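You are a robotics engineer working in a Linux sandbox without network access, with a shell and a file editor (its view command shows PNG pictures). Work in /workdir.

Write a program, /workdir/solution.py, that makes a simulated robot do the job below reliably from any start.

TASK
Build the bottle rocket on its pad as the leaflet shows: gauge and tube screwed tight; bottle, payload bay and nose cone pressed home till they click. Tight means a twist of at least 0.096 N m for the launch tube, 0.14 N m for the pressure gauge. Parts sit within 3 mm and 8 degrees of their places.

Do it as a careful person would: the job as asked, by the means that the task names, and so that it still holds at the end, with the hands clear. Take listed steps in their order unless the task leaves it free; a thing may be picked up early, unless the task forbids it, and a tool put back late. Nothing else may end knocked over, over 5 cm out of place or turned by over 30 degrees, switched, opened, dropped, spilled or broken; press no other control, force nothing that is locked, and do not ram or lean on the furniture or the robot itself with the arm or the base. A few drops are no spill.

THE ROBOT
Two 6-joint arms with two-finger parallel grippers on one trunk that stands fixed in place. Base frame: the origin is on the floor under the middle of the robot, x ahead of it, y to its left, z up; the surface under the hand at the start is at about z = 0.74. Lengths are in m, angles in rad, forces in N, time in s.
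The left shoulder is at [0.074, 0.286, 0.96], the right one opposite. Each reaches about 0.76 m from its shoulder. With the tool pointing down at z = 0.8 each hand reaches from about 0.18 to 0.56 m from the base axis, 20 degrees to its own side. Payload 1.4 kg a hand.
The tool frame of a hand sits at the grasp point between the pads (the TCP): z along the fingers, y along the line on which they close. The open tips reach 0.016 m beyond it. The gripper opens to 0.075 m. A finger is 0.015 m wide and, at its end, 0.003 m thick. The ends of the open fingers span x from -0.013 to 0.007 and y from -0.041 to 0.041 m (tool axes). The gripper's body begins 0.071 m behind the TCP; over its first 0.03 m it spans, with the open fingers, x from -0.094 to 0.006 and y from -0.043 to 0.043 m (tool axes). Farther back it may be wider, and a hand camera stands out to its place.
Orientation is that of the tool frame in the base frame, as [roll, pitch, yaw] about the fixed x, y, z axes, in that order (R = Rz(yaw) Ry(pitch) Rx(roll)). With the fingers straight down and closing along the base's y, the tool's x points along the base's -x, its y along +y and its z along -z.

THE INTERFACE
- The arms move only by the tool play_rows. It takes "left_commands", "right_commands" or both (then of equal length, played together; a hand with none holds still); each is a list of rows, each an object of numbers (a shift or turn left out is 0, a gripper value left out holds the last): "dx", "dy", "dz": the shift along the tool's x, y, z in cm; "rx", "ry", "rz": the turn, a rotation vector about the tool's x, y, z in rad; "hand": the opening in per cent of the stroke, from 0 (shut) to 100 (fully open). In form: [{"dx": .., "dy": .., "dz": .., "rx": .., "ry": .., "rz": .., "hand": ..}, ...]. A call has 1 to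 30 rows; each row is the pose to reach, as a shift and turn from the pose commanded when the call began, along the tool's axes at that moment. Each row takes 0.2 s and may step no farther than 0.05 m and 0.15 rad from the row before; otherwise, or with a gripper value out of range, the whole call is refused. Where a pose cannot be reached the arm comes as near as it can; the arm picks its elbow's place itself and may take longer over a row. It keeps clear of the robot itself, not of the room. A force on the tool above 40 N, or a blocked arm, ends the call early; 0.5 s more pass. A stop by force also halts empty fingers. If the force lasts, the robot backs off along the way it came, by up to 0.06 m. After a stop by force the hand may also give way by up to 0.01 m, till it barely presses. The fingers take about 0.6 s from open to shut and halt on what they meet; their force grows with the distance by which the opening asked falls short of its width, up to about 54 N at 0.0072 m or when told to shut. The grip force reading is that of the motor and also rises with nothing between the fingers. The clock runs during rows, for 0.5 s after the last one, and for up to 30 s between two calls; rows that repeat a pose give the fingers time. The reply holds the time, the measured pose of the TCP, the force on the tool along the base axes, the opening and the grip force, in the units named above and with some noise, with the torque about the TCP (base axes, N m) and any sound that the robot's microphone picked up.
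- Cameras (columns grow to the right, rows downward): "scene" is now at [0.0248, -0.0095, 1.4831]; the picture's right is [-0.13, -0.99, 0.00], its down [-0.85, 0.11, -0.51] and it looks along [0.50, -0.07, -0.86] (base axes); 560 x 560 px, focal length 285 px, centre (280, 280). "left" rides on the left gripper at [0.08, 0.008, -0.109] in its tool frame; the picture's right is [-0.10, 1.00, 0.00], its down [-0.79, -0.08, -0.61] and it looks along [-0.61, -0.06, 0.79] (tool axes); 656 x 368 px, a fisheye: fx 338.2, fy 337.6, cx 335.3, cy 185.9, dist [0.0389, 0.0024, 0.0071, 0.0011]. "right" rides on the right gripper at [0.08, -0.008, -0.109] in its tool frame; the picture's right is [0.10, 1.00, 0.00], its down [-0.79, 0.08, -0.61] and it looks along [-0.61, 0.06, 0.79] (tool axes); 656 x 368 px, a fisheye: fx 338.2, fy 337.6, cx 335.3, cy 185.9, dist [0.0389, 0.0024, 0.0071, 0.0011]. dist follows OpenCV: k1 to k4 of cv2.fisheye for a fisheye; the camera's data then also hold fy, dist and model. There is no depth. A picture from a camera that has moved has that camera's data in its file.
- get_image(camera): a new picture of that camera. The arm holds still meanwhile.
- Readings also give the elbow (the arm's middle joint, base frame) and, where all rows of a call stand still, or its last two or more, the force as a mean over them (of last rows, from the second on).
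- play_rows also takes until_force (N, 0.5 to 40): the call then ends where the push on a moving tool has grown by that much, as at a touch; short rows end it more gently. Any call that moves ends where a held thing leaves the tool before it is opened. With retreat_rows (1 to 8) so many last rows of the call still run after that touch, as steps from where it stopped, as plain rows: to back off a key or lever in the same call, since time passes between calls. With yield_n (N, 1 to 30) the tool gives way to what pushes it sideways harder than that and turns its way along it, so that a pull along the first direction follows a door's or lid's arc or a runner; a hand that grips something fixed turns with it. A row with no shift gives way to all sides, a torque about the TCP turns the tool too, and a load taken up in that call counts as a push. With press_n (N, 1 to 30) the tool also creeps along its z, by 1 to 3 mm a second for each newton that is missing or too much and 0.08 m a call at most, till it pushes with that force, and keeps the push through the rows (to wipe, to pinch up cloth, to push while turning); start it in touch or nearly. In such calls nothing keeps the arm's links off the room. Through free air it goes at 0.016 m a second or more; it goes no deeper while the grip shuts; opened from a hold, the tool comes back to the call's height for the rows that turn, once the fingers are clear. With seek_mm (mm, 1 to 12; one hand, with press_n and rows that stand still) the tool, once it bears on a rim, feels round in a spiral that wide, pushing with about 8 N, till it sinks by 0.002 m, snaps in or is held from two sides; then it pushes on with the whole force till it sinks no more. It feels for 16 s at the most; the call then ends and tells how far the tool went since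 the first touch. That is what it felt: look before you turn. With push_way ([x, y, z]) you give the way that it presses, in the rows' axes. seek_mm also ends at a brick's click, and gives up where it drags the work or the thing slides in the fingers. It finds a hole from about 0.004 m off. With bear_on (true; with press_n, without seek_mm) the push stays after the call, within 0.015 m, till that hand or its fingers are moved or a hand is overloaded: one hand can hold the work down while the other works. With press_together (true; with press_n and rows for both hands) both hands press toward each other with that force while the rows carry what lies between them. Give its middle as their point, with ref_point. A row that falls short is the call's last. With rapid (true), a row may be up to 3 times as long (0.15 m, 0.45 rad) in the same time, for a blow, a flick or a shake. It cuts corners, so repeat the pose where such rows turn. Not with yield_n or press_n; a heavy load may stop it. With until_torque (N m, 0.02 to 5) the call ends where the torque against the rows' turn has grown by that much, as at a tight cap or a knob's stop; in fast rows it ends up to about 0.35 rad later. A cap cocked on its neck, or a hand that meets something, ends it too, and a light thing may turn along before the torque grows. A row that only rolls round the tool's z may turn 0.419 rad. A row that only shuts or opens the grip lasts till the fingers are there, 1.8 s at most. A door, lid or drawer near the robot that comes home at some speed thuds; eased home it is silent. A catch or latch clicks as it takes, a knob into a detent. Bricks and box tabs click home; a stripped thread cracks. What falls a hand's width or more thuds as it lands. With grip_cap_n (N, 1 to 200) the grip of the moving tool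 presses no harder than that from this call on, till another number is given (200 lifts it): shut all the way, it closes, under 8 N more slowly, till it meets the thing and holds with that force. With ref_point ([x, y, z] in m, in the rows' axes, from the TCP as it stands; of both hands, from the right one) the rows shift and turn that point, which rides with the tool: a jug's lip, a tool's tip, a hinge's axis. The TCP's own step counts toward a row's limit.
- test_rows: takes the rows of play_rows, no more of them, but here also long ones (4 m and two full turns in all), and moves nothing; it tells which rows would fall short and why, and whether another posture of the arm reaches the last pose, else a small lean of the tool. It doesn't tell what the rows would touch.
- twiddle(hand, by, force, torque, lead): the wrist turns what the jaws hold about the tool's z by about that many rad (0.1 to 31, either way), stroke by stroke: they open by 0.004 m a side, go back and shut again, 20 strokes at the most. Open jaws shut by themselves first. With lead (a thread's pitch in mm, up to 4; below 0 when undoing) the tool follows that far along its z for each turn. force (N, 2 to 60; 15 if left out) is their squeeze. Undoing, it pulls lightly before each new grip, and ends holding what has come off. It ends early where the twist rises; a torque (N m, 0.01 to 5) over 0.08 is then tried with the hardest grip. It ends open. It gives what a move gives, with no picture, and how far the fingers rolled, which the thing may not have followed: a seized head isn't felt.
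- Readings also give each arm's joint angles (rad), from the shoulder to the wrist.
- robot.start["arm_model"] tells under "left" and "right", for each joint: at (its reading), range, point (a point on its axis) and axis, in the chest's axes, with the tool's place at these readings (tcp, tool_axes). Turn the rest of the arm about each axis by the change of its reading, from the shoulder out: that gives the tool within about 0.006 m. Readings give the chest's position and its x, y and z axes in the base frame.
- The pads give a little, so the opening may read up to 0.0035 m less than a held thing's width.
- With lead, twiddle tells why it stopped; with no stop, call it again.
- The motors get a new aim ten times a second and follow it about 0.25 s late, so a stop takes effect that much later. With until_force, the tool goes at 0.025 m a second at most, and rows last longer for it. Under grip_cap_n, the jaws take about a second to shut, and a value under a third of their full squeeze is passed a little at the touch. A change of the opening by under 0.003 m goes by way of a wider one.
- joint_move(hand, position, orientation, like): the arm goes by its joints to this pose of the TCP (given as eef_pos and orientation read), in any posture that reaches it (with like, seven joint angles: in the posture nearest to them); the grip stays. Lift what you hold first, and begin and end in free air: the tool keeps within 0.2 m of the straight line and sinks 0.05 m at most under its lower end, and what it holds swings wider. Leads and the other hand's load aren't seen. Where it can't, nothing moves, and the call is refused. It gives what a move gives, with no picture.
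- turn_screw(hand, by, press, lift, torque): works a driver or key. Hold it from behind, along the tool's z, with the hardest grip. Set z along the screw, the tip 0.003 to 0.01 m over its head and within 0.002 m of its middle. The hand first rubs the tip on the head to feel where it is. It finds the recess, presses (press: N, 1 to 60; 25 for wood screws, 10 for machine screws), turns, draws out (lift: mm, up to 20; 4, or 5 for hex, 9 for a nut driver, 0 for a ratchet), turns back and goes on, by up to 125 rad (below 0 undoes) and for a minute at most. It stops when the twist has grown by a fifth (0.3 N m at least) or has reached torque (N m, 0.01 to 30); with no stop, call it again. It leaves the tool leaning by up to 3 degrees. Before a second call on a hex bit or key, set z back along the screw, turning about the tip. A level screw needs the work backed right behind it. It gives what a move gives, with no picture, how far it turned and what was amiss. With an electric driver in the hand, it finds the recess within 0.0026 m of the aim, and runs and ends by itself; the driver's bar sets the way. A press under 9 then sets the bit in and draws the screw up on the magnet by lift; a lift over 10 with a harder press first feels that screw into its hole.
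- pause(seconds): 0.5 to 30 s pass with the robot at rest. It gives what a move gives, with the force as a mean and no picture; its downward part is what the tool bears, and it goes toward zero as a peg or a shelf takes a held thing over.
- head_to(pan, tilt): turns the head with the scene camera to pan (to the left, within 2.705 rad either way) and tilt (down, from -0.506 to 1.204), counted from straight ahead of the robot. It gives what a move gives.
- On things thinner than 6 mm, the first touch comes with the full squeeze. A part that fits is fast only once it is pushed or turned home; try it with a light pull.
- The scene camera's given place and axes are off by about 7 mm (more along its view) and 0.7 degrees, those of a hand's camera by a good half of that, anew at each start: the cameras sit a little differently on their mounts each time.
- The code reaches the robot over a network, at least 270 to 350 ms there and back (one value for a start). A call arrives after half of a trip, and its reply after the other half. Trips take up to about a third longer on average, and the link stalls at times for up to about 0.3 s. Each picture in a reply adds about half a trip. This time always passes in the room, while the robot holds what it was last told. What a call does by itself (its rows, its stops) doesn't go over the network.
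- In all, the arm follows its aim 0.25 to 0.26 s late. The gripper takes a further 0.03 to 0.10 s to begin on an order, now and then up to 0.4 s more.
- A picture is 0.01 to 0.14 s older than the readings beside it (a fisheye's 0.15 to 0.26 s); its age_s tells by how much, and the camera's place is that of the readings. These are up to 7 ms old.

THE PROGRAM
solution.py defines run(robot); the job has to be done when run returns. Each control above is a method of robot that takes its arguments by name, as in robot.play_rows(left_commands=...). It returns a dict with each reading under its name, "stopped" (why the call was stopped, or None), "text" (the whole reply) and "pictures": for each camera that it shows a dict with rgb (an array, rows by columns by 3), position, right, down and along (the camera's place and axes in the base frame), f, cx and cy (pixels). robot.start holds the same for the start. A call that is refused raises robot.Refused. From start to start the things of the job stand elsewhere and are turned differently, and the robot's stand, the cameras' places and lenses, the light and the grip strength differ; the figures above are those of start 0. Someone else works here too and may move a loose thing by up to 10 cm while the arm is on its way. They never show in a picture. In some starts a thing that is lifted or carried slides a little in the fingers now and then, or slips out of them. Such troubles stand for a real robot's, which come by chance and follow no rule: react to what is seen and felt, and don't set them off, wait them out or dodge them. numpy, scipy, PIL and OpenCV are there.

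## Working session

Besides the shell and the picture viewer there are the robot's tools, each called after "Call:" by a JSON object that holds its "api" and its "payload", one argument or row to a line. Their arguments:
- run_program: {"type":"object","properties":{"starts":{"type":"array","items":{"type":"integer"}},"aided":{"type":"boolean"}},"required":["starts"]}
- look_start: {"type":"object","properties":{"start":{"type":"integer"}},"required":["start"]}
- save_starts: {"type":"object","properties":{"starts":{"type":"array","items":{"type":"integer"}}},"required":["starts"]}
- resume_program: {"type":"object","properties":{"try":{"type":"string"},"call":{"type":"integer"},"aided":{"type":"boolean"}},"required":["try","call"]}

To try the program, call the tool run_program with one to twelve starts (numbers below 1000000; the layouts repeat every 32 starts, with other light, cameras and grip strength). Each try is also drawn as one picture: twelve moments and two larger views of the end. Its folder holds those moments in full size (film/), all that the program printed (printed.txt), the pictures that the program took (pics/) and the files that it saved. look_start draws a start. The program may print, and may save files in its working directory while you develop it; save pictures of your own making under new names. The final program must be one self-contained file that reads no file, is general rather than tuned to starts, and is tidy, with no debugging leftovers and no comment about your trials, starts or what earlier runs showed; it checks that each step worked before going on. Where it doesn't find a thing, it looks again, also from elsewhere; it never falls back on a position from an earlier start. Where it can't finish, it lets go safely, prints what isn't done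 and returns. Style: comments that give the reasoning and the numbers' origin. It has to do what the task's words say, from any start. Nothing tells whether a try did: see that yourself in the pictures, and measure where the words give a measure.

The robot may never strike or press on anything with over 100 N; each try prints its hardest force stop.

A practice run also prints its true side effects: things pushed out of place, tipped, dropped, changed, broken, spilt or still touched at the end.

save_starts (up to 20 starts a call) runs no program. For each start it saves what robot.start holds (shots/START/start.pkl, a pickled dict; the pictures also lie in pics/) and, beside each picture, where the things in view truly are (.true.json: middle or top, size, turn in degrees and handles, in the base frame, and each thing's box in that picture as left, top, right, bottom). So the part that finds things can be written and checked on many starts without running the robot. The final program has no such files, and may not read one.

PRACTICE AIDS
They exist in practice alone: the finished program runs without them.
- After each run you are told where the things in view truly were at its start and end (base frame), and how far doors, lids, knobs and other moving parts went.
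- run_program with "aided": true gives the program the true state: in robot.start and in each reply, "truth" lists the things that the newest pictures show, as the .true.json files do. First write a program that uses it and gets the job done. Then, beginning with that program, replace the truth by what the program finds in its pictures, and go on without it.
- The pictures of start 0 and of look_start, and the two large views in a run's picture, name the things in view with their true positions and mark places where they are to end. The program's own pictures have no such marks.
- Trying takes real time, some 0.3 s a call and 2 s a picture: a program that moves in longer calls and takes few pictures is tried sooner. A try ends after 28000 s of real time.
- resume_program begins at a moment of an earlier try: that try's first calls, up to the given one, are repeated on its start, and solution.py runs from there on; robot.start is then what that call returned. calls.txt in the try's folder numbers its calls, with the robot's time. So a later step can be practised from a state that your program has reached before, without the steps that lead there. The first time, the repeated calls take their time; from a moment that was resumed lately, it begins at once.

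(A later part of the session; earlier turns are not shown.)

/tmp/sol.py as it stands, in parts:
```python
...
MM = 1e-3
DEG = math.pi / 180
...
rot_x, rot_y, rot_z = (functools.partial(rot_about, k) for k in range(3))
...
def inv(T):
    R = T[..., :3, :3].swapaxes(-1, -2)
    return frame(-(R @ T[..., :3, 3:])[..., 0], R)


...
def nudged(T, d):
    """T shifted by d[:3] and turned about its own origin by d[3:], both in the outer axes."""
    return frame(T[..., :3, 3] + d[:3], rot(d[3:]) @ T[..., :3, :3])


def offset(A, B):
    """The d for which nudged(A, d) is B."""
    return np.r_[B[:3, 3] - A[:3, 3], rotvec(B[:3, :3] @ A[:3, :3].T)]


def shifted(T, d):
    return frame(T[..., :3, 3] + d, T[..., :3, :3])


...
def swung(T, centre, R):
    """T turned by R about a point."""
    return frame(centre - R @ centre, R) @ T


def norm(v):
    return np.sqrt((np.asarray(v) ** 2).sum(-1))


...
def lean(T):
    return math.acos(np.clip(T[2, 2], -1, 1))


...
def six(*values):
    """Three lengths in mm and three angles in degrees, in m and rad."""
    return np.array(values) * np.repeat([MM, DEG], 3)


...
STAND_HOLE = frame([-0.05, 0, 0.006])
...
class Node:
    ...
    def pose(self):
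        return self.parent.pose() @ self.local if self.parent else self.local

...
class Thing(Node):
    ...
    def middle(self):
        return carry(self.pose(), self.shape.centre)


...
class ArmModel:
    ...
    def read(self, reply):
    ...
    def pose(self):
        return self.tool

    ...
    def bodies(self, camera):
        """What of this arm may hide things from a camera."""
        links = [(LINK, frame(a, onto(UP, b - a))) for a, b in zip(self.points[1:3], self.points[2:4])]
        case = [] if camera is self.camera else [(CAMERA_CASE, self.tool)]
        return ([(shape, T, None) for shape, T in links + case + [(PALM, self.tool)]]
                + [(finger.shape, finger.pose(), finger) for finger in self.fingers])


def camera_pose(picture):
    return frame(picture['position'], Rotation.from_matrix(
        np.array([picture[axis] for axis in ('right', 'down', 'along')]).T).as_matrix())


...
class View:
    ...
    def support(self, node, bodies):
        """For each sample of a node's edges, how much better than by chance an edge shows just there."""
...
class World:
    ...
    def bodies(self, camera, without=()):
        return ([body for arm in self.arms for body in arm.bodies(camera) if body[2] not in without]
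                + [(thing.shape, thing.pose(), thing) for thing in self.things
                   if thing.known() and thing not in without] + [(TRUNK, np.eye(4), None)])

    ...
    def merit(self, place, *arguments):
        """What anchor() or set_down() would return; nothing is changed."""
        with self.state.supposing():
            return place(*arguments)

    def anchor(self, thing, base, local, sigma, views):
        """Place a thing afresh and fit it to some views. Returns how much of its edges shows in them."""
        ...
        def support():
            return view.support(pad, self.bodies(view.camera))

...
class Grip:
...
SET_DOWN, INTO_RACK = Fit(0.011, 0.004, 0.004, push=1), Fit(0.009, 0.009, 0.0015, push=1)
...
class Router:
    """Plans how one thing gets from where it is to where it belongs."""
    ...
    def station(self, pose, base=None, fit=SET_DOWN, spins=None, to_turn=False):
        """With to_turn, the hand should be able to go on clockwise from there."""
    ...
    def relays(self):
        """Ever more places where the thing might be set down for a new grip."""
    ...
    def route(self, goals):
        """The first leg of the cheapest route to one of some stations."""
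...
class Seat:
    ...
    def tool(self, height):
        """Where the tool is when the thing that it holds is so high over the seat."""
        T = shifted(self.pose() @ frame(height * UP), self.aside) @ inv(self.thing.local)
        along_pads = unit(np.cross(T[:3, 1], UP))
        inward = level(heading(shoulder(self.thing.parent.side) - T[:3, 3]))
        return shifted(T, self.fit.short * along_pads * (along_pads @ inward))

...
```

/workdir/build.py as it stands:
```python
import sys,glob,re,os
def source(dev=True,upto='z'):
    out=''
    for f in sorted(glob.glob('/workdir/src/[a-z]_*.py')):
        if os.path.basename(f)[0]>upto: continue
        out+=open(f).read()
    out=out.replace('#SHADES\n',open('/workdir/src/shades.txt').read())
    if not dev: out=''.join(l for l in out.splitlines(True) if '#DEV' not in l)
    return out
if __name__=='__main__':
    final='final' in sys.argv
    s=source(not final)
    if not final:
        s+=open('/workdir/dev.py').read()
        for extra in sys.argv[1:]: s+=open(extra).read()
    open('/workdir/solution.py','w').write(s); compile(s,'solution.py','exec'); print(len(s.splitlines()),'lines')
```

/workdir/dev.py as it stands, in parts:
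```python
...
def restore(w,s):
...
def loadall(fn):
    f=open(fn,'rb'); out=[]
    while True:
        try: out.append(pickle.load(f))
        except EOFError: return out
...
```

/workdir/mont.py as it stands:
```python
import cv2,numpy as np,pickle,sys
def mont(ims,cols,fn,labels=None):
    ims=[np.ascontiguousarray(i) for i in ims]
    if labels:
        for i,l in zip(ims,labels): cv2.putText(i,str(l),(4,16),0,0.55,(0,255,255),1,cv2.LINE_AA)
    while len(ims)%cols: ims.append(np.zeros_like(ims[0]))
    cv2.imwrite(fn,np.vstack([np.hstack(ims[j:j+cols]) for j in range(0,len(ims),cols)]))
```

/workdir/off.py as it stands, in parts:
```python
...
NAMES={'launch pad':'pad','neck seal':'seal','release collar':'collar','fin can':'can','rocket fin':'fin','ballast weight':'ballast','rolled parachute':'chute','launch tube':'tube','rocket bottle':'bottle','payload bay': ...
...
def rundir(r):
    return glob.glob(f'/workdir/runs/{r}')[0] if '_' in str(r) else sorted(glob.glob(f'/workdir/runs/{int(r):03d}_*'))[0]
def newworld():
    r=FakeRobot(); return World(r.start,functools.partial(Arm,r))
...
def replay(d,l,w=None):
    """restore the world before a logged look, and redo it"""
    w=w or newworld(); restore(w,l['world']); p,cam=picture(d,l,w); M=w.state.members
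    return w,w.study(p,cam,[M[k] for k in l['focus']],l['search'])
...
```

```bash
cd /workdir; ls runs | tail -12; awk -F'[][]' '$2>=135 && $2<=200' runs/061_start206/log.txt | cut -c1-170 | head -70; cat z2.py; cat off.py | head -60
```

```text
061_start194
061_start199
061_start202
061_start203
061_start204
061_start205
061_start206
061_start207
061_start209
061_start211
061_start213
061_start214
[137] look l | tube 0.43 e[13.2 -8.9  1.1] t0/0
[143] look l | tube 0.35 e[13.5 -9.1  1.1] t0/0
[148] gap 17.9
[150]   reconsider tube 138 8 [23. 25. 29. 23. 22. 14. 25. 15. 20.  9. 16.  3. 14.] [ 5.  8.  9. 15. 14.  7.  7. 14. 12. 20. 20. 26. 28.]
[150] look l | tube 0.42 e[  8.2 -10.   10.3] t6/1
[150] leg 3.5 left tilt 68 goal
[152] look l | socket nan | tube 0.13 e[ 18.3 -26.1  44.8] t1/10
[154] helper worth 2.3 far 0.25
[155] aligned tube aside [0. 0. 0.]
[156] look l | socket 0.16 | tube 0.16 e[ -3.6 -10.   10.5] t5/11
[157] look r | socket 0.70 | tube -0.17 e[-3.6 -9.9 10.6] t5/11
[158]   to 24.5 h 29.6 off [8.9 9.5] [ 1.6 -1.2  0.4] F [-0.3  1.2  0.1] 
[159]   to 21.5 h 30.9 off [ 2.7 -8.2] [-1.  -1.2 -1.6] F [ 1.2 -1.3 -0.8] 
[160] look l | socket nan | tube 0.18 e[-0.3 -5.8 10.7] t2/7
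[161] look r | socket 0.62 | tube -0.06 e[ 0.  -5.8 10.6] t2/7
[162]   to 18.5 h 27.9 off [ 1.5 -4.4] [-1.  -0.9 -1. ] F [ 1.8 -1.1 -0.5] 
[163]   to 15.5 h 27.8 off [ 1.8 -3.1] [-1.1 -0.9 -1. ] F [ 2.6 -2.1 -1.4] 
[164]   to 12.5 h 27.0 off [ 0.8 -3.3] [-1.1 -1.  -0.7] F [-0.2  1.  -0.2] 
[166] aligned tube aside [-0.8  0.8  0. ]
[167] look l | socket nan | tube 0.17 e[ 1.5 -5.6 10.8] t3/7
[168] look r | socket 0.77 | tube -0.14 e[ 1.5 -5.6 10.8] t3/7
[169]   to 24.5 h 39.5 off [ 0.1 -2.2] [-1.  -1.  -0.9] F [ 0.4 -1.2  1.4] 
[170]   to 21.5 h 36.2 off [-0.9 -1.6] [-0.7 -0.4 -0.6] F [-0.5 -0.3  1.3] 
[171] look l | socket nan | tube 0.20 e[ 1.9 -5.6 10.9] t1/9
[172] look r | socket 0.64 | tube -0.06 e[ 2.1 -6.6 10.7] t1/9
[173]   to 18.5 h 33.4 off [-0.1 -0.9] [-0.5 -0.5 -0.5] F [-0.5  0.4  0.6] 
[174]   to 15.5 h 30.0 off [-1.1 -0.9] [-0.3 -0.1 -0.3] F [ 1.8 -1.3 -1.3] 
[175]   to 12.5 h 26.2 off [-0.8  0.2] [-0.1  0.2 -0.2] F [-1.4  0.8  0.6] 
[176]   to 9.5 h 24.5 off [-0.1 -0.3] [-0.2  0.1 -0.2] F [-1.2  0.   0.9] 
[177]   to 6.5 h 23.7 off [ 1.1 -1.1] [-0.4 -0.1 -0.2] F [ 1.8 -1.7  0.8] 
[179] aligned tube aside [ 0.1 -1.6  0. ]
[180] look l | socket nan | tube 0.19 e[ 1.7 -6.3 10.9] t1/10
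[181] look r | socket 0.77 | tube -0.08 e[ 2.5 -6.4 10.7] t1/10
[182]   to 24.5 h 36.6 off [-0.1  2. ] [ 0.2  0.2 -0. ] F [-3.3  3.3  0.3] 
[183]   to 21.5 h 36.9 off [ 1.2 -0.1] [-0.2 -0.1 -0.2] F [-2.9  3.5  0.9] 
[185] aligned tube aside [1.2 1.5 0. ]
[186] look l | socket nan | tube 0.20 e[ 1.7 -7.  11. ] t2/10
[187] look r | socket 0.77 | tube -0.11 e[ 1.7 -7.  12. ] t2/10
[188]   to 24.5 h 39.9 off [ 1.5 -1.9] [-0.7  0.1  0.1] F [ 1.5 -0.9  0.3] 
[189]   to 21.5 h 37.1 off [ 0.7 -0.6] [-0.5 -0.2  0.1] F [ 1.  -0.4  0.3] 
[190] look l | socket nan | tube 0.19 e[ 2.  -6.7 10.9] t1/8
[191] look r | socket 0.71 | tube -0.04 e[ 2.9 -6.8 10.5] t2/8
[192]   to 18.5 h 32.9 off [-0.4  2.5] [ 0.1 -0.3  0.2] F [-1.1  1.1  0.7] 
[193]   to 15.5 h 28.2 off [-1.   1.3] [ 0.4 -0.   0.2] F [-1.4  1.5  0.1] 
[194]   to 12.5 h 26.5 off [0.2 0.8] [ 0.4 -0.   0.2] F [-1.8  1.1  0.7] 
[195]   to 9.5 h 26.0 off [ 1.5 -0.3] [ 0.1 -0.3  0.3] F [-1.5  1.5  0.1] 
[197] aligned tube aside [-2.2 -0.4  0. ]
[198] look l | socket nan | tube 0.19 e[ 2.  -6.3 10.2] t2/9
[199] look r | socket 0.75 | tube -0.10 e[ 2.  -6.3 11.2] t2/9
[200]   to 24.5 h 38.6 off [ 1.3 -1.8] [-0.3  0.2  0. ] F [ 1.7 -2.8  0.2] 
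exec(open('/workdir/off.py').read())
d=rundir(sys.argv[1]); a,b=map(int,sys.argv[2:4]); kind=sys.argv[4]
for l in loadall(d+'/looks.pkl'):
    if a<=l['n']<=b:
        w=newworld(); restore(w,l['world']); t=w.parts[kind]; c=[x for x in l['truth'] if NAMES.get(x['name'])==kind]
        def s(w):
            t=w.parts[kind]; A=t.parent if t.parent in w.arms else w.arms[0]
            return f"e{(t.middle()-c[0]['centre'])*1e3 if c else ''} t{lean(t.pose())/DEG:.0f}/{c and c[0]['tilt']} arm{offset(A.reading,A.tool)/six(*[1]*6)} loc{carry(t.local,t.shape.centre)*1e3}"
        s0=s(w); w,v=replay(d,l); print(l['n'],v.camera.parent.name[0],s0,'\n   >>',s(w),{k.kind:round(float(x),2) for k,x in w.scores.items()})
# offline helpers: exec'd on top of the program's source
import sys,pickle,json,time,os,glob
sys.path.insert(0,'/workdir')
import build as _b
open('/tmp/sol.py','w').write(_b.source(upto=os.environ.get('UPTO','z')))
exec(compile(open('/tmp/sol.py').read(),'/tmp/sol.py','exec'))
from mont import mont
np.set_printoptions(precision=1,suppress=True,linewidth=200)
NAMES={'launch pad':'pad','neck seal':'seal','release collar':'collar','fin can':'can','rocket fin':'fin','ballast weight':'ballast','rolled parachute':'chute','launch tube':'tube','rocket bottle':'bottle','payload bay':'bay','nose cone':'nose','pressure gauge':'gauge','fin holder':'rack','bottle holder':'stand'}
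def truepose(t):
    n=NAMES[t['name']]; R=rot_z(t['yaw']*DEG); p=np.array([*t['centre'][:2],t['foot_top_z'][0]])
    if n=='pad': p=p-R@[0.010,0,0]
    if n=='fin': p=p-R@[0.0275,0,0]
    return n,frame(p,R)
def layout(i):
    import tab; T=tab.things(i%32); out={}
    for k,t in T.items():
        if k!='fins': n,P=truepose(t); out[n]=P
    if 'rack' not in out:
        P=[truepose(t)[1] for t in T['fins']]
        out['rack']=frame([*(np.mean([p[:3,3] for p in P],0)+P[0][:3,0]*.0255)[:2],TABLE],P[0][:3,:3])
    P=out['tube']; out['stand']=frame([*(P[:3,3]-P[:3,0]*.05)[:2],TABLE],P[:3,:3]@rot_z(TURN/2))
    return out
def overlay(w,view,zoom=1,crop=None,gamma=.8):
    im=(255*(np.clip(view.rgb[:,:,::-1],0,255)/255.)**gamma).astype(np.uint8)
    o=np.zeros(2)
    if crop: o=np.array(crop[:2]); im=im[crop[1]:crop[3],crop[0]:crop[2]]
    im=cv2.resize(im,None,fx=zoom,fy=zoom,interpolation=cv2.INTER_CUBIC)
    nodes=[t for t in w.things if t.known()]+(view.camera.parent.fingers if view.camera is not w.head_camera else [])
    for n,(e,c,s) in view.outlines(nodes,w.bodies(view.camera)).items():
        for p,cc in zip(view.project(carry(n.pose(),e[:,:3])),c):
            cv2.circle(im,tuple((((p-o+.5)*zoom-.5)*16).astype(int).tolist()),int(6+4*zoom),(255,255,0) if cc[0]!=cc[1] else (255,0,255),-1,cv2.LINE_AA,4)
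    return im
_d=open('/workdir/dev.py').read()
exec(_d[_d.index('def snapshot'):_d.index('class Tap')]); exec(_d[_d.index('def loadall'):_d.index('CPU=[0]')])
from PIL import Image
class FakeRobot:
    def __init__(s,i=0): s.start=pickle.load(open(f'/workdir/shots/{i}/start.pkl','rb'))
def rundir(r):
    return glob.glob(f'/workdir/runs/{r}')[0] if '_' in str(r) else sorted(glob.glob(f'/workdir/runs/{int(r):03d}_*'))[0]
def newworld():
    r=FakeRobot(); return World(r.start,functools.partial(Arm,r))
def picture(d,l,w):
    cam=w.state.members[l['camera']]; name='scene' if cam is w.head_camera else cam.parent.name
    return dict(l['pic'],rgb=np.array(Image.open(picfiles(d).get(l['n'],f"{d}/pics/000_{name}.png")).convert('RGB'))),cam
@functools.lru_cache(None)
def picfiles(d):
    calls=[int(x.split()[0]) for x in open(d+'/calls.txt') if 'get_image' in x]
    fs=sorted((f for f in glob.glob(d+'/pics/*.png') if not os.path.basename(f).startswith('000')),key=lambda f:int(os.path.basename(f).split('_')[0]))
    return dict(zip(calls[::-1],fs[::-1]))
def replay(d,l,w=None):
    """restore the world before a logged look, and redo it"""
    w=w or newworld(); restore(w,l['world']); p,cam=picture(d,l,w); M=w.state.members
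    return w,w.study(p,cam,[M[k] for k in l['focus']],l['search'])
def setread(w,l):
    M=w.state.members
    for a in w.arms:
        e=l['world']['members'][M.index(a)]; T=e['reading']
        a.read({f'{a.name}_eef_pos':T[:3,3],f'{a.name}_orientation':Rotation.from_matrix(T[:3,:3]).as_euler('xyz'),f'{a.name}_finger_gap':e['gap'],f'{a.name}_wrist_force':e['force'],f'{a.name}_moment':e['moment']})
    w.head.local=l['world']['members'][M.index(w.head)]['local']
```

```bash
cd /workdir; cat src/f_view.py | sed -n 1,262p
```

```text
# ---------------------------------------------------------------------------
# Pictures: colours, templates and edges
# ---------------------------------------------------------------------------

# A pixel is described by log(red / green), log(blue / green) and log brightness, each less the
# table's, which takes out the light and the camera's colour cast. Each row is one shade of a
# colour: the mean of these three, their standard deviations, and their correlations.
#SHADES


def shade_weights():
    """Each shade's log likelihood, as weights on the products of a pixel's three figures."""
    rows = []
    for _, *figures in SHADES:
        mean, sigma, (ab, ac, bc) = np.reshape(figures, (3, 3))
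        C = np.array([[1, ab, ac], [ab, 1, bc], [ac, bc, 1]]) * np.outer(sigma, sigma)
        M = np.c_[np.eye(3), -mean]
        Q = -0.5 * M.T @ np.linalg.inv(C) @ M
        Q[3, 3] -= 0.5 * math.log(np.linalg.det(C))
        rows.append((Q * (2 - np.eye(4)))[np.triu_indices(4)])
    return np.float32(rows)


def cast(bodies, eye, rays):
    """For each ray: the depth, the number of the body, the face and the colour that it meets."""
    depth = np.full(len(rays), 9.0)
    who, face, colour = np.full(len(rays), -1), np.zeros(len(rays), int), np.zeros(len(rays), int)
    for i, (shape, T, _) in enumerate(bodies):
        hit, d, f = shape.cast((eye - T[:3, 3]) @ T[:3, :3], rays, T[:3, :3])
        nearer = d < depth[hit]
        hit, f = hit[nearer], f[nearer]
        paint = shape.paint if T[2, 2] > 0.8 else np.where(shape.paint == LIT, WHITE, shape.paint)
        depth[hit], who[hit], face[hit], colour[hit] = d[nearer], i, f, paint[f]
    return depth, who, face, colour


def grid(low, counts, step):
    u, v = np.meshgrid(*(low[k] + step * np.arange(counts[k]) for k in (0, 1)))
    return np.stack([u, v], -1)


class View:
    """One picture, with its lens and the likeness of each pixel to each colour."""

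    WEIGHTS = shade_weights()

    def __init__(self, picture, camera, posture):
        self.camera, self.posture = camera, posture
        self.rgb = cv2.GaussianBlur(np.float32(picture['rgb']), (0, 0), 0.7)
        self.size = np.array(self.rgb.shape[1::-1])
        self.f = np.array([picture['f'], picture.get('fy', picture['f'])])
        self.centre = np.array([picture['cx'], picture['cy']])
        self.bulge = np.r_[1, picture['dist']] if 'dist' in picture else None
        self.likeness = self.brightness = None

    def project(self, X):
        T = self.camera.pose()
        X = (X - T[:3, 3]) @ T[:3, :3]
        r = norm(X[..., :2]) + 1e-12
        a = np.minimum(np.arctan2(r, X[..., 2]), 1.45)
        out = np.tan(a) if self.bulge is None else a * np.polyval(self.bulge[::-1], a * a)
        return X[..., :2] * (out / r)[..., None] * self.f + self.centre

    def rays(self, uv):
        xy = (uv.reshape(-1, 2) - self.centre) / self.f
        r = norm(xy) + 1e-12
        a = np.arctan(r) if self.bulge is None else r
        for _ in range(0 if self.bulge is None else 5):
            a = r / np.polyval(self.bulge[::-1], a * a)
        return np.c_[xy * (np.sin(a) / r)[:, None], np.cos(a)] @ self.camera.pose()[:3, :3].T

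    def cast(self, bodies, uv):
        found = cast(bodies, self.camera.place(), self.rays(uv))
        return [a.reshape(uv.shape[:-1]) for a in found]

    def on_plane(self, uv, z):
        eye, rays = self.camera.place(), self.rays(uv)
        along = (z - eye[2]) / np.minimum(rays[:, 2], -0.02)
        return (eye + rays * along[:, None]).reshape(uv.shape[:-1] + (3,))

    def past_the_table(self, uv):
        """Beyond the table lies a pale wall, against which white proves nothing."""
        return (abs(self.on_plane(uv, TABLE)[..., :2] - AREA[0]) > np.add(AREA[1], 0.1)).any(-1)

    def shows(self, uv, margin=0):
        return ((uv >= margin) & (uv <= self.size - 1 - margin)).all(-1)

    def scale(self, X):
        """Pixels for each metre at X."""
        return self.f[0] / norm(X - self.camera.place())

    def slopes(self, X, ways):
        """How far, in pixels along ways, the points X move for each unit of their twist."""
        moved = self.project(X + 1e-5 * np.r_[np.zeros((1, 3)), np.eye(3)][:, None])
        D = ((moved[1:] - moved[0]) * ways).sum(-1).T / 1e-5
        return np.hstack([D, np.cross(X, D)])

    def figures(self, bodies, last):
        """Each pixel's three figures, and the table's colour that they were counted from."""
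        logs = np.log(self.rgb + 8) @ np.float32([[1, 0, 1 / 3], [-1, -1, 1 / 3], [0, 1, 1 / 3]])
        uv = grid((6, 6), self.size // 12, 12)
        x, y, _ = np.moveaxis(self.on_plane(uv, TABLE), -1, 0)
        samples = logs[uv[..., 1], uv[..., 0]]
        bare = (self.cast(bodies, uv)[1] < 0) & (x > 0.2) & (x < 0.8) & (abs(y) < 0.6)
        # The table is the commonest greyish blue in sight.
        bluish = samples[bare & (norm(samples[..., :2] - [-0.12, 0.1]) < 0.25)
                         & (samples[..., 1] > samples[..., 0] - 0.03)]
        table = np.median(bluish, 0) if len(bluish) > 40 or last is None and len(bluish) else last
        if table is None:
            raise Trouble('the table is not in sight')
        # Sun and shade change it from place to place, and what stands there along with it.
        weight = np.float32(bare & (norm((samples - table) / [0.08, 0.08, 0.9]) < 1))[..., None]
        near = cv2.GaussianBlur(np.dstack([(samples - table) * weight, weight]), (0, 0), 3)
        figures = logs - table - cv2.resize(near[..., :3] / (near[..., 3:] + 0.05), tuple(self.size))
        # Where white is too bright for the camera, its tint is lost.
        figures[(self.rgb[..., 0] > 246) & (self.rgb[..., 2] > 215)] = SHADES[-1][1:4]
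        return figures, table

    def read_colours(self, bodies, last):
        figures, table = self.figures(bodies, last)
        terms = np.vstack([figures.reshape(-1, 3).T, np.ones((1, self.size.prod()), np.float32)])
        i, j = np.triu_indices(4)
        odds = self.WEIGHTS @ (terms[i] * terms[j])
        # -2 is the log likelihood of a colour that belongs to nothing here.
        best = np.maximum(odds.max(0), -2)
        self.likeness = np.full((len(COLOURS), self.size.prod()), 0.6, np.float16)
        for c, colour in enumerate(COLOURS[:ANY]):
            own = odds[[name == colour for name, *_ in SHADES]].max(0)
            self.likeness[c] = 1 / (1 + ((best - own) / 3) ** 2)
        self.brightness = math.exp(table[2])
        return table

    def like(self, colour, uv):
        u, v = np.moveaxis(np.clip(np.rint(uv), 0, self.size - 1).astype(int), -1, 0)
        return np.float32(self.likeness[colour, v * self.size[0] + u])

    def match(self, group, others, reach, detail=26):
        """Slide a drawing of some bodies over the picture, by up to reach pixels.

        Returns a score from -1 (not there) over 0 (can't tell) to 1, the share of the drawing
        that is in sight, the best shift, and that shift's covariance."""
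        corners = np.vstack([carry(T, shape.corners) for shape, T, _ in group])
        uv = np.clip(self.project(corners), -0.3 * self.size, 1.3 * self.size)
        step = max(1.0, math.sqrt(np.ptp(uv, axis=0).prod()) / detail, reach / 24)
        n = math.ceil(reach / step)
        counts = (np.ptp(uv, axis=0) / step).astype(int) + 8 + 2 * n
        uv = grid(uv.min(0) - (n + 3) * step, counts, step)
        inner = slice(n, counts[1] - n), slice(n, counts[0] - n)
        depth, who, _, colour = self.cast(group, uv[inner])
        behind, _, _, backdrop = self.cast(others, uv)
        drawn = (who >= 0) & (colour != ANY)
        if not drawn.any():
            return 0, 0, None, None
        clear = self.shows(uv) & (behind > depth.min())
        seen = drawn & (depth < behind[inner] + 0.002)
        share = (seen & clear[inner]).sum() / drawn.sum()
        if seen.sum() < 8:
            return 0, share, None, None
        usual = self.like(backdrop, uv)
        wall = (behind > 8) & self.past_the_table(uv)
        usual[wall] = np.maximum(usual[wall], self.like(WHITE, uv[wall]))

        def slide(values, mask):
            return cv2.matchTemplate(np.float32(values * clear), np.float32(mask), cv2.TM_CCORR)

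        gains = {c: self.like(c, uv) - usual for c in np.unique(colour[seen])}
        gain = sum(slide(values, seen & (colour == c)) for c, values in gains.items())
        count = slide(1, seen)
        # Its colours have to end at its outline.
        near, far = (cv2.dilate(np.uint8(who >= 0), np.ones((k, k))) for k in (3, 7))
        stray = slide(np.max([0 * usual, *gains.values()], 0), far > near) / (slide(1, far > near) + 4)
        scores = gain / np.maximum(count, max(0.5 * seen.sum(), 10)) - stray
        shifts = grid((-n * step, -n * step), scores.shape[::-1], step).reshape(-1, 2)
        scores = scores.ravel()
        best = scores.argmax()
        weights = np.exp((scores - scores[best]) / 0.03)
        weights /= weights.sum()
        near_best = weights * (norm(shifts - shifts[best]) < 1.5 * step)
        shift = near_best @ shifts / near_best.sum()
        spread = (shifts - shift).T * weights @ (shifts - shift) + np.eye(2) * (1 + 0.7 * step) ** 2
        return scores[best], count.ravel()[best] / drawn.sum(), shift, spread

    def outlines(self, nodes, bodies):
        """For each node, sample the edges that ought to show: points and tangents in its own
        frame, the colours on either side, and which side is the node's (0: both)."""
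        eye, drafts = self.camera.place(), []
        for node in nodes:
            T = node.pose()
            edges = node.shape.edges(carry(inv(T), eye))
            apart = max(1.0, 2.5 / (self.scale(T[:3, 3]) * MM), len(edges) / 700)
            edges = edges[np.arange(0, len(edges), apart).astype(int)]
            X, uv, normal, stretch = self.edge_places(T, edges)
            keep = self.shows(uv, 6) & (stretch > 0.35)
            drafts.append((edges[keep], norm(X - eye)[keep],
                           uv[keep, None] + normal[keep, None] * np.c_[[-2.2, -0.5, 0.5, 2.2]]))
        hits = self.cast(bodies, np.vstack([draft[2] for draft in drafts]))
        ends = np.cumsum([len(draft[0]) for draft in drafts])[:-1]
        samples = {}
        for node, (edges, distance, uv), depth, who, face, colour in zip(
                nodes, drafts, *(np.split(a, ends) for a in hits)):
            own = who[:, 1:3] == [owner for _, _, owner in bodies].index(node)
            beyond = depth[:, 1:3] - distance[:, None]
            slop = 1 / self.scale(node.place())
            in_sight = ((beyond > np.where(own, -0.01, -0.002) - 3 * slop).all(1)
                        & (own & (beyond < 0.005 + 3 * slop)).any(1))
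            face = 1000 * who + face
            crease = (face[:, 1] != face[:, 2]) | (abs(beyond[:, 0] - beyond[:, 1]) > 0.008)
            alone = (face[:, 0] == face[:, 1]) & (face[:, 2] == face[:, 3])
            contrast = ((colour[:, 1] != colour[:, 2]) & (colour[:, 0] == colour[:, 1])
                        & (colour[:, 2] == colour[:, 3]))
            painted = (own & (colour[:, 1:3] != ANY)).any(1)
            keep = in_sight & painted & (contrast | crease & alone & (node.kind != 'finger'))
            if node.kind in PALE:
                colour = np.where((who < 0) & self.past_the_table(uv), WHITE, colour)
            samples[node] = edges[keep], colour[keep, 1:3], (own[:, 0] * 1.0 - own[:, 1])[keep]
        return samples

    def support(self, node, bodies):
        """For each sample of a node's edges, how much better than by chance an edge shows just there."""
        edges, colours, _ = self.outlines([node], bodies)[node]
        if len(edges) < 6:
            return np.zeros(1)
        _, uv, normal, _ = self.edge_places(node.pose(), edges)
        miss, quality = self.find_edges(uv, normal, colours, 2)
        return quality / (1 + miss ** 2) - 0.1

    def edge_places(self, T, edges):
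        X = carry(T, edges[:, :3])
        uv = self.project(X)
        along = self.project(X + edges[:, 3:] @ T[:3, :3].T * 1e-4) - uv
        return X, uv, unit(along)[:, ::-1] * [1, -1], norm(along) / (1e-4 * self.scale(X))

    def find_edges(self, uv, normal, colours, reach):
        """How far along each normal the edge is found, and how well it shows (0 to 1)."""
        pitch = 0.5 if reach < 4 else 1.0
        n = round(1 / pitch)
        s = np.arange(-reach - 4, reach + 4.01, pitch)
        line = uv[:, None] + s[:, None] * normal[:, None]
        aside = normal[:, None, ::-1] * [1, -1]
        rgb = sum(cv2.remap(self.rgb, np.float32(line + k * aside), None, cv2.INTER_LINEAR,
                            borderMode=cv2.BORDER_REPLICATE) for k in (-1, 0, 1)) / 3
        lead = self.like(colours[:, :1], line) - self.like(colours[:, 1:], line)

        def at(values, pixels):
            """The values that many pixels on from each place within reach."""
            start = round((4 + pixels) * n)
            return values[:, start:start + len(s) - 8 * n]

        d = pitch
        before, here, after = (norm(at(rgb, k + d) - at(rgb, k - d)) / (2 * d * self.brightness)
                               for k in (-d, 0, d))
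        change = sum(at(lead, -k) - at(lead, k) for k in (1, 2, 3)) / 3
        s = s[4 * n:-4 * n]
        contrast = colours[:, :1] != colours[:, 1:]
        quality = here / (here + 0.04) * np.where(contrast, np.clip(0.35 + 0.5 * change, 0.05, 1), 0.6)
        quality *= (here > before) & (here >= after) & (here > 0.015)
        best = np.arange(len(uv)), (quality * np.exp(-(s / reach) ** 2)).argmax(1)
        before, here, after = before[best], here[best], after[best]
        peak = np.clip(0.5 * (before - after) / (before - 2 * here + after - 1e-9), -0.5, 0.5)
        return s[best[1]] + pitch * peak, quality[best]
```

```bash
cd /workdir; export OMP_NUM_THREADS=1 OPENBLAS_NUM_THREADS=1; cat shx.py; python3 shx.py 2 061_start206:150,156,157,168
```

```text
# overlays of several runs: shx.py cols RUN:n,n ...
exec(open('/workdir/off.py').read())
cols=int(sys.argv[1]); ims=[]
for a in sys.argv[2:]:
    r,ns=a.split(':'); d=rundir(r); L={l['n']:l for l in loadall(d+'/looks.pkl')}
    for n in map(int,ns.split(',')):
        w,v=replay(d,L[n]); im=cv2.resize(overlay(w,v,1,gamma=.8),(656,368)); cv2.putText(im,f'{r[-2:]}:{n}',(4,16),0,.55,(0,255,0),2); ims.append(im)
ims+=[ims[0]*0]*(-len(ims)%cols)
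cv2.imwrite('v/a.png',np.vstack([np.hstack(ims[k:k+cols]) for k in range(0,len(ims),cols)]))
```

View /workdir/v/a.png

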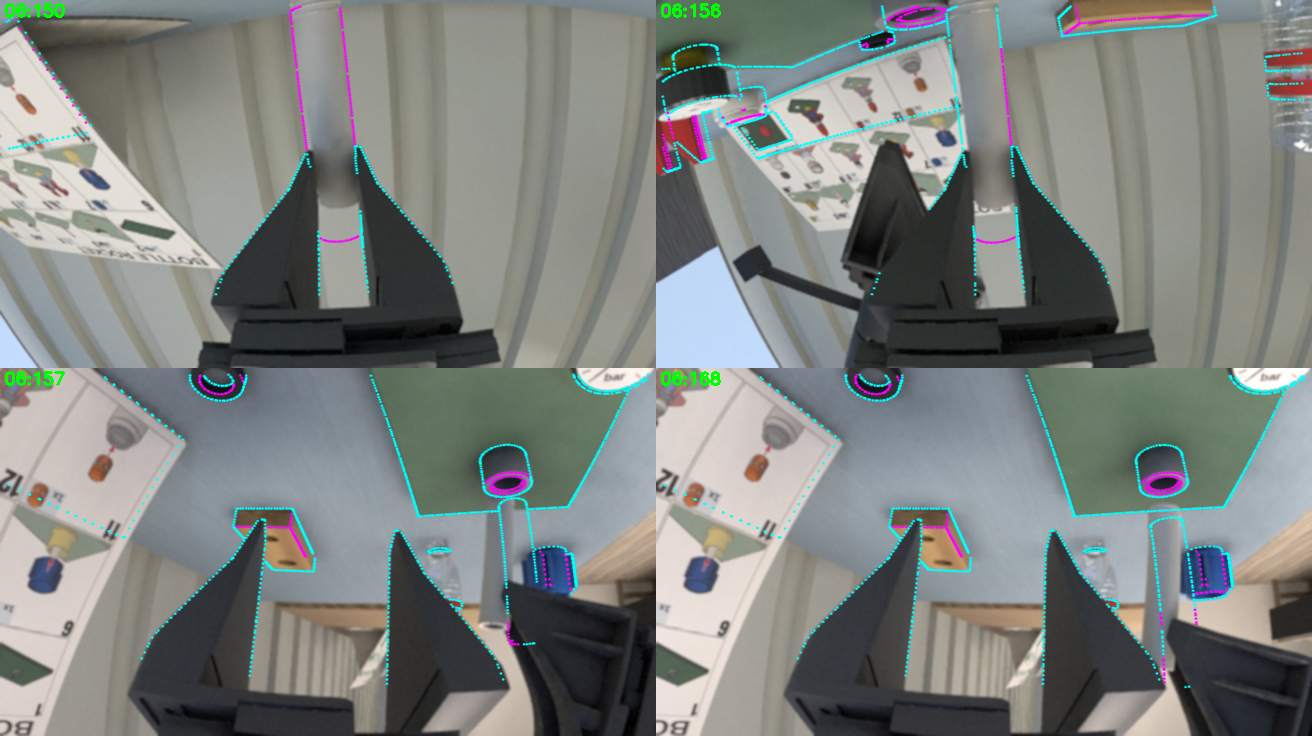

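```bash
cd /workdir; export OMP_NUM_THREADS=1 OPENBLAS_NUM_THREADS=1; grep -n "TROUBLE\|===" runs/061_start206/log.txt | cut -c1-120 | tail -22; cat > y1.py <<'E'
exec(open('/workdir/off.py').read())
d=rundir(sys.argv[1]); L={l['n']:l for l in loadall(d+'/looks.pkl')}
for n in map(int,sys.argv[2:]):
    l=L[n]; w,v=replay(d,l); t=w.parts['tube']; c=[x for x in l['truth'] if NAMES.get(x['name'])=='tube'][0]
    sup=v.support(t,w.bodies(v.camera)); print(n,len(sup),round(sup.sum()),'e',(t.middle()-c['centre'])*1e3,c['tilt'])
    up=t.parent.tool[2,:3]; ac=np.cross(up,[0,1,0]); res=[]; t0=time.time()
    for a,b,k in itertools.product((0,-9,9),(0,-8,8),(0,-10,10)):
        loc=shifted(swung(t.local,np.zeros(3),rot_y(k*DEG)),(a*up+b*ac)*MM)
        def o():
            m=w.anchor(t,t.parent,loc,six(4,.4,4,.7,5,.7),[v]); return m,(t.middle()-c['centre'])*1e3,lean(t.pose())/DEG
        res.append((*w.merit(o),a,b,k))
    print(time.time()-t0)
    for r in sorted(res,key=first)[::-1][:7]: print('  ',round(r[0]),r[1],round(r[2]),r[3:])
E
python3 y1.py 061_start206 157 161 168 172 156
```

```text
2:[29] === gauge
23:[57] === screw gauge
81:[133] === tube
208:[284] TROUBLE the tube does not go in
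211:[288] === tube
214:[291] TROUBLE the tube does not sit in the hand as it did
216:[294] === aside tube
217:[294] TROUBLE no way to bring the tube to its place
219:[297] === tube
222:[299] TROUBLE the tube does not sit in the hand as it did
224:[302] === tube
227:[304] TROUBLE the tube does not sit in the hand as it did
229:[307] === aside tube
230:[307] TROUBLE no way to bring the tube to its place
232:[310] === tube
235:[312] TROUBLE the tube does not sit in the hand as it did
237:[315] === tube
240:[317] TROUBLE the tube does not sit in the hand as it did
242:[320] === aside tube
243:[320] TROUBLE no way to bring the tube to its place
245:[323] === tube
248:[325] TROUBLE the tube does not sit in the hand as it did
157 107 -4 e [-3.6 -9.9 10.6] 11
0.8174483776092529
   9 [  5.6 -10.5   1. ] 5 (-9, -8, 0)
   6 [  5.7 -10.5  10. ] 5 (0, -8, 0)
   1 [  5.5 -10.7  20.6] 5 (9, -8, 0)
   0 [-12.9  -9.2  18.7] 5 (9, 8, 0)
   0 [  7.8 -10.9   2.6] 10 (-9, -8, -10)
   0 [  0.8 -10.4   3.3] 7 (-9, 0, -10)
   0 [  0.8 -10.3  20.2] 9 (9, 0, -10)
161 138 -8 e [ 0.  -5.8 10.6] 7
0.8134543895721436
   18 [ 7.  -6.6  0.8] 1 (-9, -8, 0)
   9 [ 1.9 -6.   1. ] 4 (-9, 0, 0)
   3 [-4.  -5.3  0.9] 12 (-9, 8, -10)
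   3 [ 1.6 -5.9 10.9] 5 (0, 0, 0)
   3 [ 5.1 -6.4  0.5] 8 (-9, -8, 10)
   2 [ 8.3 -6.8 20.3] 1 (9, -8, 0)
   2 [-7.8 -4.8 21.6] 2 (9, 8, 0)
168 118 -5 e [ 1.5 -5.6 10.8] 7
0.7576797008514404
   49 [ 9.4 -6.5  1.6] 7 (-9, -8, 10)
   23 [ 9.2 -6.5  1.9] 4 (-9, -8, 0)
   20 [10.1 -6.5 10.2] 5 (0, -8, 0)
   9 [ 2.9 -5.7  1.9] 2 (-9, 0, 0)
   5 [ 7.  -6.2  8.9] 3 (0, -8, 10)
   5 [ 9.8 -6.5 20.9] 2 (9, -8, 0)
   3 [-2.  -5.2  1.5] 11 (-9, 8, -10)
172 129 -2 e [ 2.1 -6.6 10.7] 9
0.7378349304199219
   53 [ 8.9 -7.3  0.9] 9 (-9, -8, 10)
   11 [ 2.2 -6.6  1.9] 1 (-9, 0, 0)
   10 [ 9.3 -7.4  1.2] 3 (-9, -8, 0)
   6 [ 9.7 -7.4  9.9] 2 (0, -8, 0)
   4 [ 8.4 -7.2  9.7] 6 (0, -8, 10)
   4 [ 9.9 -7.5 20.5] 2 (9, -8, 0)
   1 [-1.9 -6.2  0.9] 9 (-9, 8, -10)
156 152 9 e [ -3.6 -10.   10.5] 11
0.883073091506958
   14 [ 2.8 -9.7 11.4] 10 (9, -8, 10)
   13 [-11.8  -9.6  14.1] 9 (0, 8, 0)
   13 [  0.9 -10.    9.2] 6 (0, 0, -10)
   12 [  7.5 -10.4   9.3] 5 (0, -8, -10)
   12 [-8.1 -9.8 13.7] 5 (0, 8, -10)
   12 [  4.5 -10.1   7.8] 6 (0, -8, 0)
   12 [-4.2 -9.8 10.8] 6 (0, 0, 0)
```

```bash
cd /workdir; for f in runs/05[7-9]*/log.txt runs/06*/log.txt runs/05[0-6]*/log.txt; do grep -A1 "reconsider" $f | grep -v '^--' | paste - - | sed "s|^|$(echo $f | cut -c6-8,15-18) |"; done | sed 's/\. / /g; s/  */ /g; s/reconsider //' | awk '{print substr($0,1,215)}' | grep -v " seal " | head -60
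```

```text
057128/ [51] gauge 81 -2 [24 24 22 12 0 1 0 3 0.]	[51] look r | gauge 0.74 e[-3.5 2.4 0 ] t1/1 | stud 0.96
057128/ [568] fin 116 36 [68 68 68.]	[568] look l | can 0.91 e[-3.5 1.4 1.5] t0/0 | fin 1.42 e[-3.5 3.4 2 ] t1/1
057129/ [453] collar 388 67 [138 105 136.]	[453] look r | collar 0.82 e[-0.9 5.8 1.5] t1/1
057131/ [940] nose 247 54 [97 95 95.]	[940] look l | nose 0.91 e[3.2 1.6 1.6] t1/0
057132/ [843] bay 101 6 [41 41 37 16 25 10 8 -3 7.]	[843] look l | bay 0.88 e[-3.3 0.7 2.4] t1/0 | bottle 0.86 e[-3.9 -0.5 -0.7] t0/0
057137/ [747] collar 222 16 [91 81 64 55 35 16 16 14 31.]	[747] look l | collar 0.92 e[4 6.5 0.4] t2/2
057137/ [915] fin 144 24 [71 69 59.]	[915] look l | can 0.89 e[2 8.5 0.9] t0/0 | fin 1.01 e[2.4 8.1 0.6] t4/4
057137/ [1249] fin 148 40 [73 69 74.]	[1249] look l | fin 1.19 e[2.1 8.2 3.4] t1/1
057155/ [782] nose 227 58 [ 99 93 104.]	[782] look r | nose 1.06 e[ 4.1 -0.6 1.8] t1/1 | bay 0.73 e[ 5.3 -0.1 1 ] t0/0
057157/ [63] gauge 100 3 [26 15 27 23 0 10 0 -1 0.]	[63] look l | gauge 0.54 e[-3.9 0.6 4 ] t1/2 | stud 0.63
057157/ [582] fin 118 13 [59 57 59 53 32 6 13 -1 3.]	[582] look l | can 0.79 e[-4.1 0.2 1 ] t1/0 | fin 0.85 e[-3.9 3.5 2 ] t0/1
057157/ [585] fin 93 14 [35 31 34.]	[585] look r | can 0.87 e[-4.1 0.1 1 ] t1/0 | fin 0.85 e[-4.4 -0.3 3.7] t1/1
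057157/ [604] fin 182 44 [80 78 79.]	[604] look l | can 0.86 e[-4.2 0.4 1 ] t1/0 | fin 0.87 e[-4.3 2 2.2] t1/1
057157/ [697] fin 149 8 [50 49 52 4 9 -7 4 -5 -4.]	[697] look l | can 0.74 e[-4.3 0.2 1.4] t0/0 | fin 0.82 e[-4.7 0.5 2 ] t1/1
057157/ [794] fin 93 22 [53 53 55.]	[794] look l | can 0.83 e[-4.4 -0.7 1.6] t0/0 | fin 1.47 e[-4.4 -0.1 3.6] t1/1
057157/ [975] bay 107 6 [21 3 2 1 3 1 -0 -9 1.]	[975] look l | bay 0.42 e[-3.4 -0.7 1.9] t2/1 | bottle 0.89 e[-4.4 -0.6 -0.5] t1/0
058171/ [50] tube 76 3 [14 10 0 -2 -1 -3 -1 -2 -2 0 -4.]	[50] look r | socket 0.81 | tube 0.31 e[ 2.5 -2.1 -0.2] t0/0
058177/ [101] tube 116 13 [17 11 8 35 -3 -0 -5 -2 -7 0 8.]	[101] look r | socket 0.80 | tube 0.79 e[6.8 3.4 0.9] t9/170
061203/ [182] tube 153 21 [37 34 45 34 40.] [ 4 11 7 16 8.]	[182] look l | tube 0.52 e[ 6.6 -5.6 2.5] t8/2
061203/ [189] tube 94 3 [ 2 3 3 0 0 3 26 1 1 1 3 5 2.] [ 1 7 7 14 13 6 8 13 18 19 18 27 26.]	[189] look r | socket 0.75 | tube 0.60 e[ 2 -0.6 1.9] t8/8
061205/ [159] tube 137 27 [54 31 33 26 15.] [ 0 8 7 15 14.]	[159] look r | tube 0.93 e[7.6 1.3 1.6] t89/90
061206/ [150] tube 138 8 [23 25 29 23 22 14 25 15 20 9 16 3 14.] [ 5 8 9 15 14 7 7 14 12 20 20 26 28.]	[150] look l | tube 0.42 e[ 8.2 -10 10.3] t6/1
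061207/ [49] gauge 75 8 [20 22 17 0 4 21 0 3 0 3 0 5 0.] [ 1 1 2 14 3 1 2 0 4 1 7 4 9.]	[49] look l | gauge 0.69 e[ 2.2 -2 -0.3] t0/1 | stud 1.18
061213/ [184] tube 104 34 [70 66 72 55 57.] [1 1 2 9 8.]	[184] look l | socket 0.89 | tube 1.55 e[6.5 0.3 1.8] t0/180
061214/ [48] gauge 242 14 [77 73 70 30 0 36 44 13 4 0 -3 8 6.] [ 1 2 1 10 14 3 3 4 7 8 11 7 11.]	[48] look l | gauge 0.76 e[5.2 4.5 1.5] t0/1 | stud 0.76
061214/ [57] gauge 61 7 [33 33 0 30 0 31 32 0 5 0 8 0 2.] [ 2 2 7 3 14 2 2 6 5 9 5 12 6.]	[57] look r | gauge 1.32 e[5.9 4.8 0.5] t0/1 | stud 0.73
```

```bash
cd /workdir; export OMP_NUM_THREADS=1 OPENBLAS_NUM_THREADS=1; cat > y2.py <<'E'
exec(open('/workdir/off.py').read())
out=[]
for d in sorted(glob.glob('runs/057_*'))[:8]:
    L=loadall(d+'/looks.pkl'); nom={}
    w=newworld(); M=w.state.members
    for l in L:
        cam=M[l['camera']]
        if cam is w.head_camera: continue
        a=cam.parent; R=l['world']['members'][M.index(a)]['reading']
        C=camera_pose(l['pic']); rel=inv(R)@C
        nom.setdefault(a.name,[]).append((rel,l['n'],R,C))
    for k,v in nom.items():
        med=np.median([offset(v[0][0],x[0]) for x in v],0); N=nudged(v[0][0],med)
        for rel,n,R,C in v:
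            o=offset(R,C@inv(N)); out.append((norm(o[:3])*1e3,norm(o[3:])/DEG))
out=np.array(out); np.set_printoptions(precision=2)
print(len(out)); print(np.percentile(out,[50,80,90,95,98,99,99.5,100],axis=0).T)
E
python3 y2.py; cat > x_keys.py <<'E'
def STOP(job):
    r=job.robot.get_image(camera='left'); print([k for k in r], r['text'][:300], {k:v for k,v in r['pictures']['left'].items() if k in('age_s',)})
E
python3 build.py x_keys.py
```

```text
1789
[[0.69 1.13 1.5  1.83 2.16 2.45 2.73 3.37]
 [0.1  0.17 0.21 0.27 0.33 0.4  0.44 0.75]]
3043 lines
```

Call:
{"api": "run_program", "payload": {
  "starts": [0]
}}

```text
start 0: the program ran to its end; ended at 7 s after 3 calls; force stops 0; side effects: none; picture: runs/062_start0/film.png
truly, at the start (base frame, m): launch pad middle [0.429, -0.077, 0.761], turned -82.0 degrees; neck seal middle [0.291, -0.08, 0.744], turned -3.0 degrees; release collar middle [0.281, 0.035, 0.763], turned -34.0 degrees; fin can middle [0.348, 0.272, 0.771], turned 133.0 degrees; rocket fin middle [0.381, -0.322, 0.778], turned -68.0 degrees; rocket fin middle [0.42, -0.307, 0.778], turned -68.0 degrees; rocket fin middle [0.459, -0.291, 0.778], turned -68.0 degrees; rocket fin middle [0.498, -0.276, 0.778], turned -68.0 degrees; ballast weight middle [0.294, -0.253, 0.749], turned -143.0 degrees; rolled parachute middle [0.301, -0.423, 0.757], turned 114.0 degrees; launch tube middle [0.534, 0.166, 0.793], turned -56.0 degrees; rocket bottle middle [0.66, -0.091, 0.809], turned -107.0 degrees; payload bay middle [0.585, -0.182, 0.756], turned 7.0 degrees; nose cone middle [0.641, -0.321, 0.786], turned 91.0 degrees; pressure gauge middle [0.64, 0.147, 0.754], turned 8.0 degrees; fin holder middle [0.439, -0.297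, 0.747], turned -68.0 degrees
truly, at the end (base frame, m): launch pad middle [0.429, -0.077, 0.761], turned -82.0 degrees; neck seal middle [0.291, -0.08, 0.744], turned -3.0 degrees; release collar middle [0.281, 0.035, 0.763], turned -34.0 degrees; fin can middle [0.348, 0.272, 0.771], turned 133.0 degrees; rocket fin middle [0.381, -0.322, 0.778], turned -68.0 degrees; rocket fin middle [0.42, -0.307, 0.778], turned -68.0 degrees; rocket fin middle [0.459, -0.291, 0.778], turned -68.0 degrees; rocket fin middle [0.498, -0.276, 0.778], turned -68.0 degrees; ballast weight middle [0.294, -0.253, 0.749], turned -143.0 degrees; rolled parachute middle [0.301, -0.423, 0.757], turned 114.0 degrees; launch tube middle [0.534, 0.166, 0.793], turned -56.0 degrees; rocket bottle middle [0.66, -0.091, 0.809], turned -107.0 degrees; payload bay middle [0.585, -0.182, 0.756], turned 7.0 degrees; nose cone middle [0.641, -0.321, 0.786], turned 91.0 degrees; pressure gauge middle [0.64, 0.147, 0.754], turned 8.0 degrees; fin holder middle [0.439, -0.297, 0.747], turned -68.0 degrees
['stopped', 'text', 'taken', 'pictures'] taken {'age_s': 0.2}
 | cpu 0 real 0 min
```

```bash
cd /workdir; export OMP_NUM_THREADS=1 OPENBLAS_NUM_THREADS=1; awk -F'[][]' '$2>=284 && $2<=300' runs/061_start206/log.txt | cut -c1-170; cat > y3.py <<'E'
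exec(open('/workdir/off.py').read())
d=rundir('061_start206'); L={l['n']:l for l in loadall(d+'/looks.pkl')}
for n in (150,293):
    n=max(k for k in L if k<=n); l=L[n]; w=newworld(); restore(w,l['world']); t=w.parts['tube']
    r=Router(w,t,Grip(**l['grip']))
    print(n,'tilt',np.degrees(np.arccos(-r.grips[-1].pose[2,2])),r.grips[-1].pose[:3,3]*1e3,r.grips[-1].pose[:3,:3].round(2))
    for more in r.relays():
        print(len(more),np.round([s.cost[0,-1] for s in more],1))
    s=r.station(w.parts['stand'].pose()@STAND_HOLE,w.parts['stand'],INTO_RACK); print('stand',s.cost[0,-1])
    st=[s for more in r.relays() for s in more if not s.giver]; print(r.route(st).cost)
E
python3 y3.py
```

```text
[284] TROUBLE the tube does not go in
[287] look l | tube 0.09 e[-1.7 -7.  11.8] t1/4
[288] look r | tube -0.11 e[-1.8 -7.1 11.8] t1/4
[288] === tube
[288] leg 3.6 left tilt 75 goal
[291] look l | socket nan | tube -0.01 e[-3.4 -9.5 11.3] t0/3
[291] TROUBLE the tube does not sit in the hand as it did
[294] look l | tube -0.04 e[-2.5 -8.6 11.4] t1/4
[294] === aside tube
[294] TROUBLE no way to bring the tube to its place
[297] look l | tube -0.03 e[-1.6 -8.9 11.3] t3/5
[297] === tube
[297] leg 4.4 left tilt 76 goal
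[299] look l | socket nan | tube 0.04 e[-0.4 -0.9  9.7] t0/2
[299] TROUBLE the tube does not sit in the hand as it did
150 tilt 74.72625475227498 [-11.   -0.   77.5] [[-0.3  0.   1. ]
 [ 0.   1.   0. ]
 [-1.   0.  -0.3]]
0 []
24 [inf inf inf inf 0.7 inf inf 0.3 inf 0.1 2.1 inf 1.  0.5 inf inf 0.1 inf 0.1 0.1 0.1 inf inf 0.2]
2 [1.5 inf]
stand inf
2.5633065700531006
291 tilt 74.67831964039257 [-5.1 -0.7 68.1] [[-0.3  0.   1. ]
 [ 0.   1.   0. ]
 [-1.   0.  -0.3]]
0 []
24 [inf inf inf inf inf inf inf inf inf inf inf inf inf inf inf inf inf inf inf inf inf inf inf inf]
2 [1.5 inf]
stand inf
inf
```

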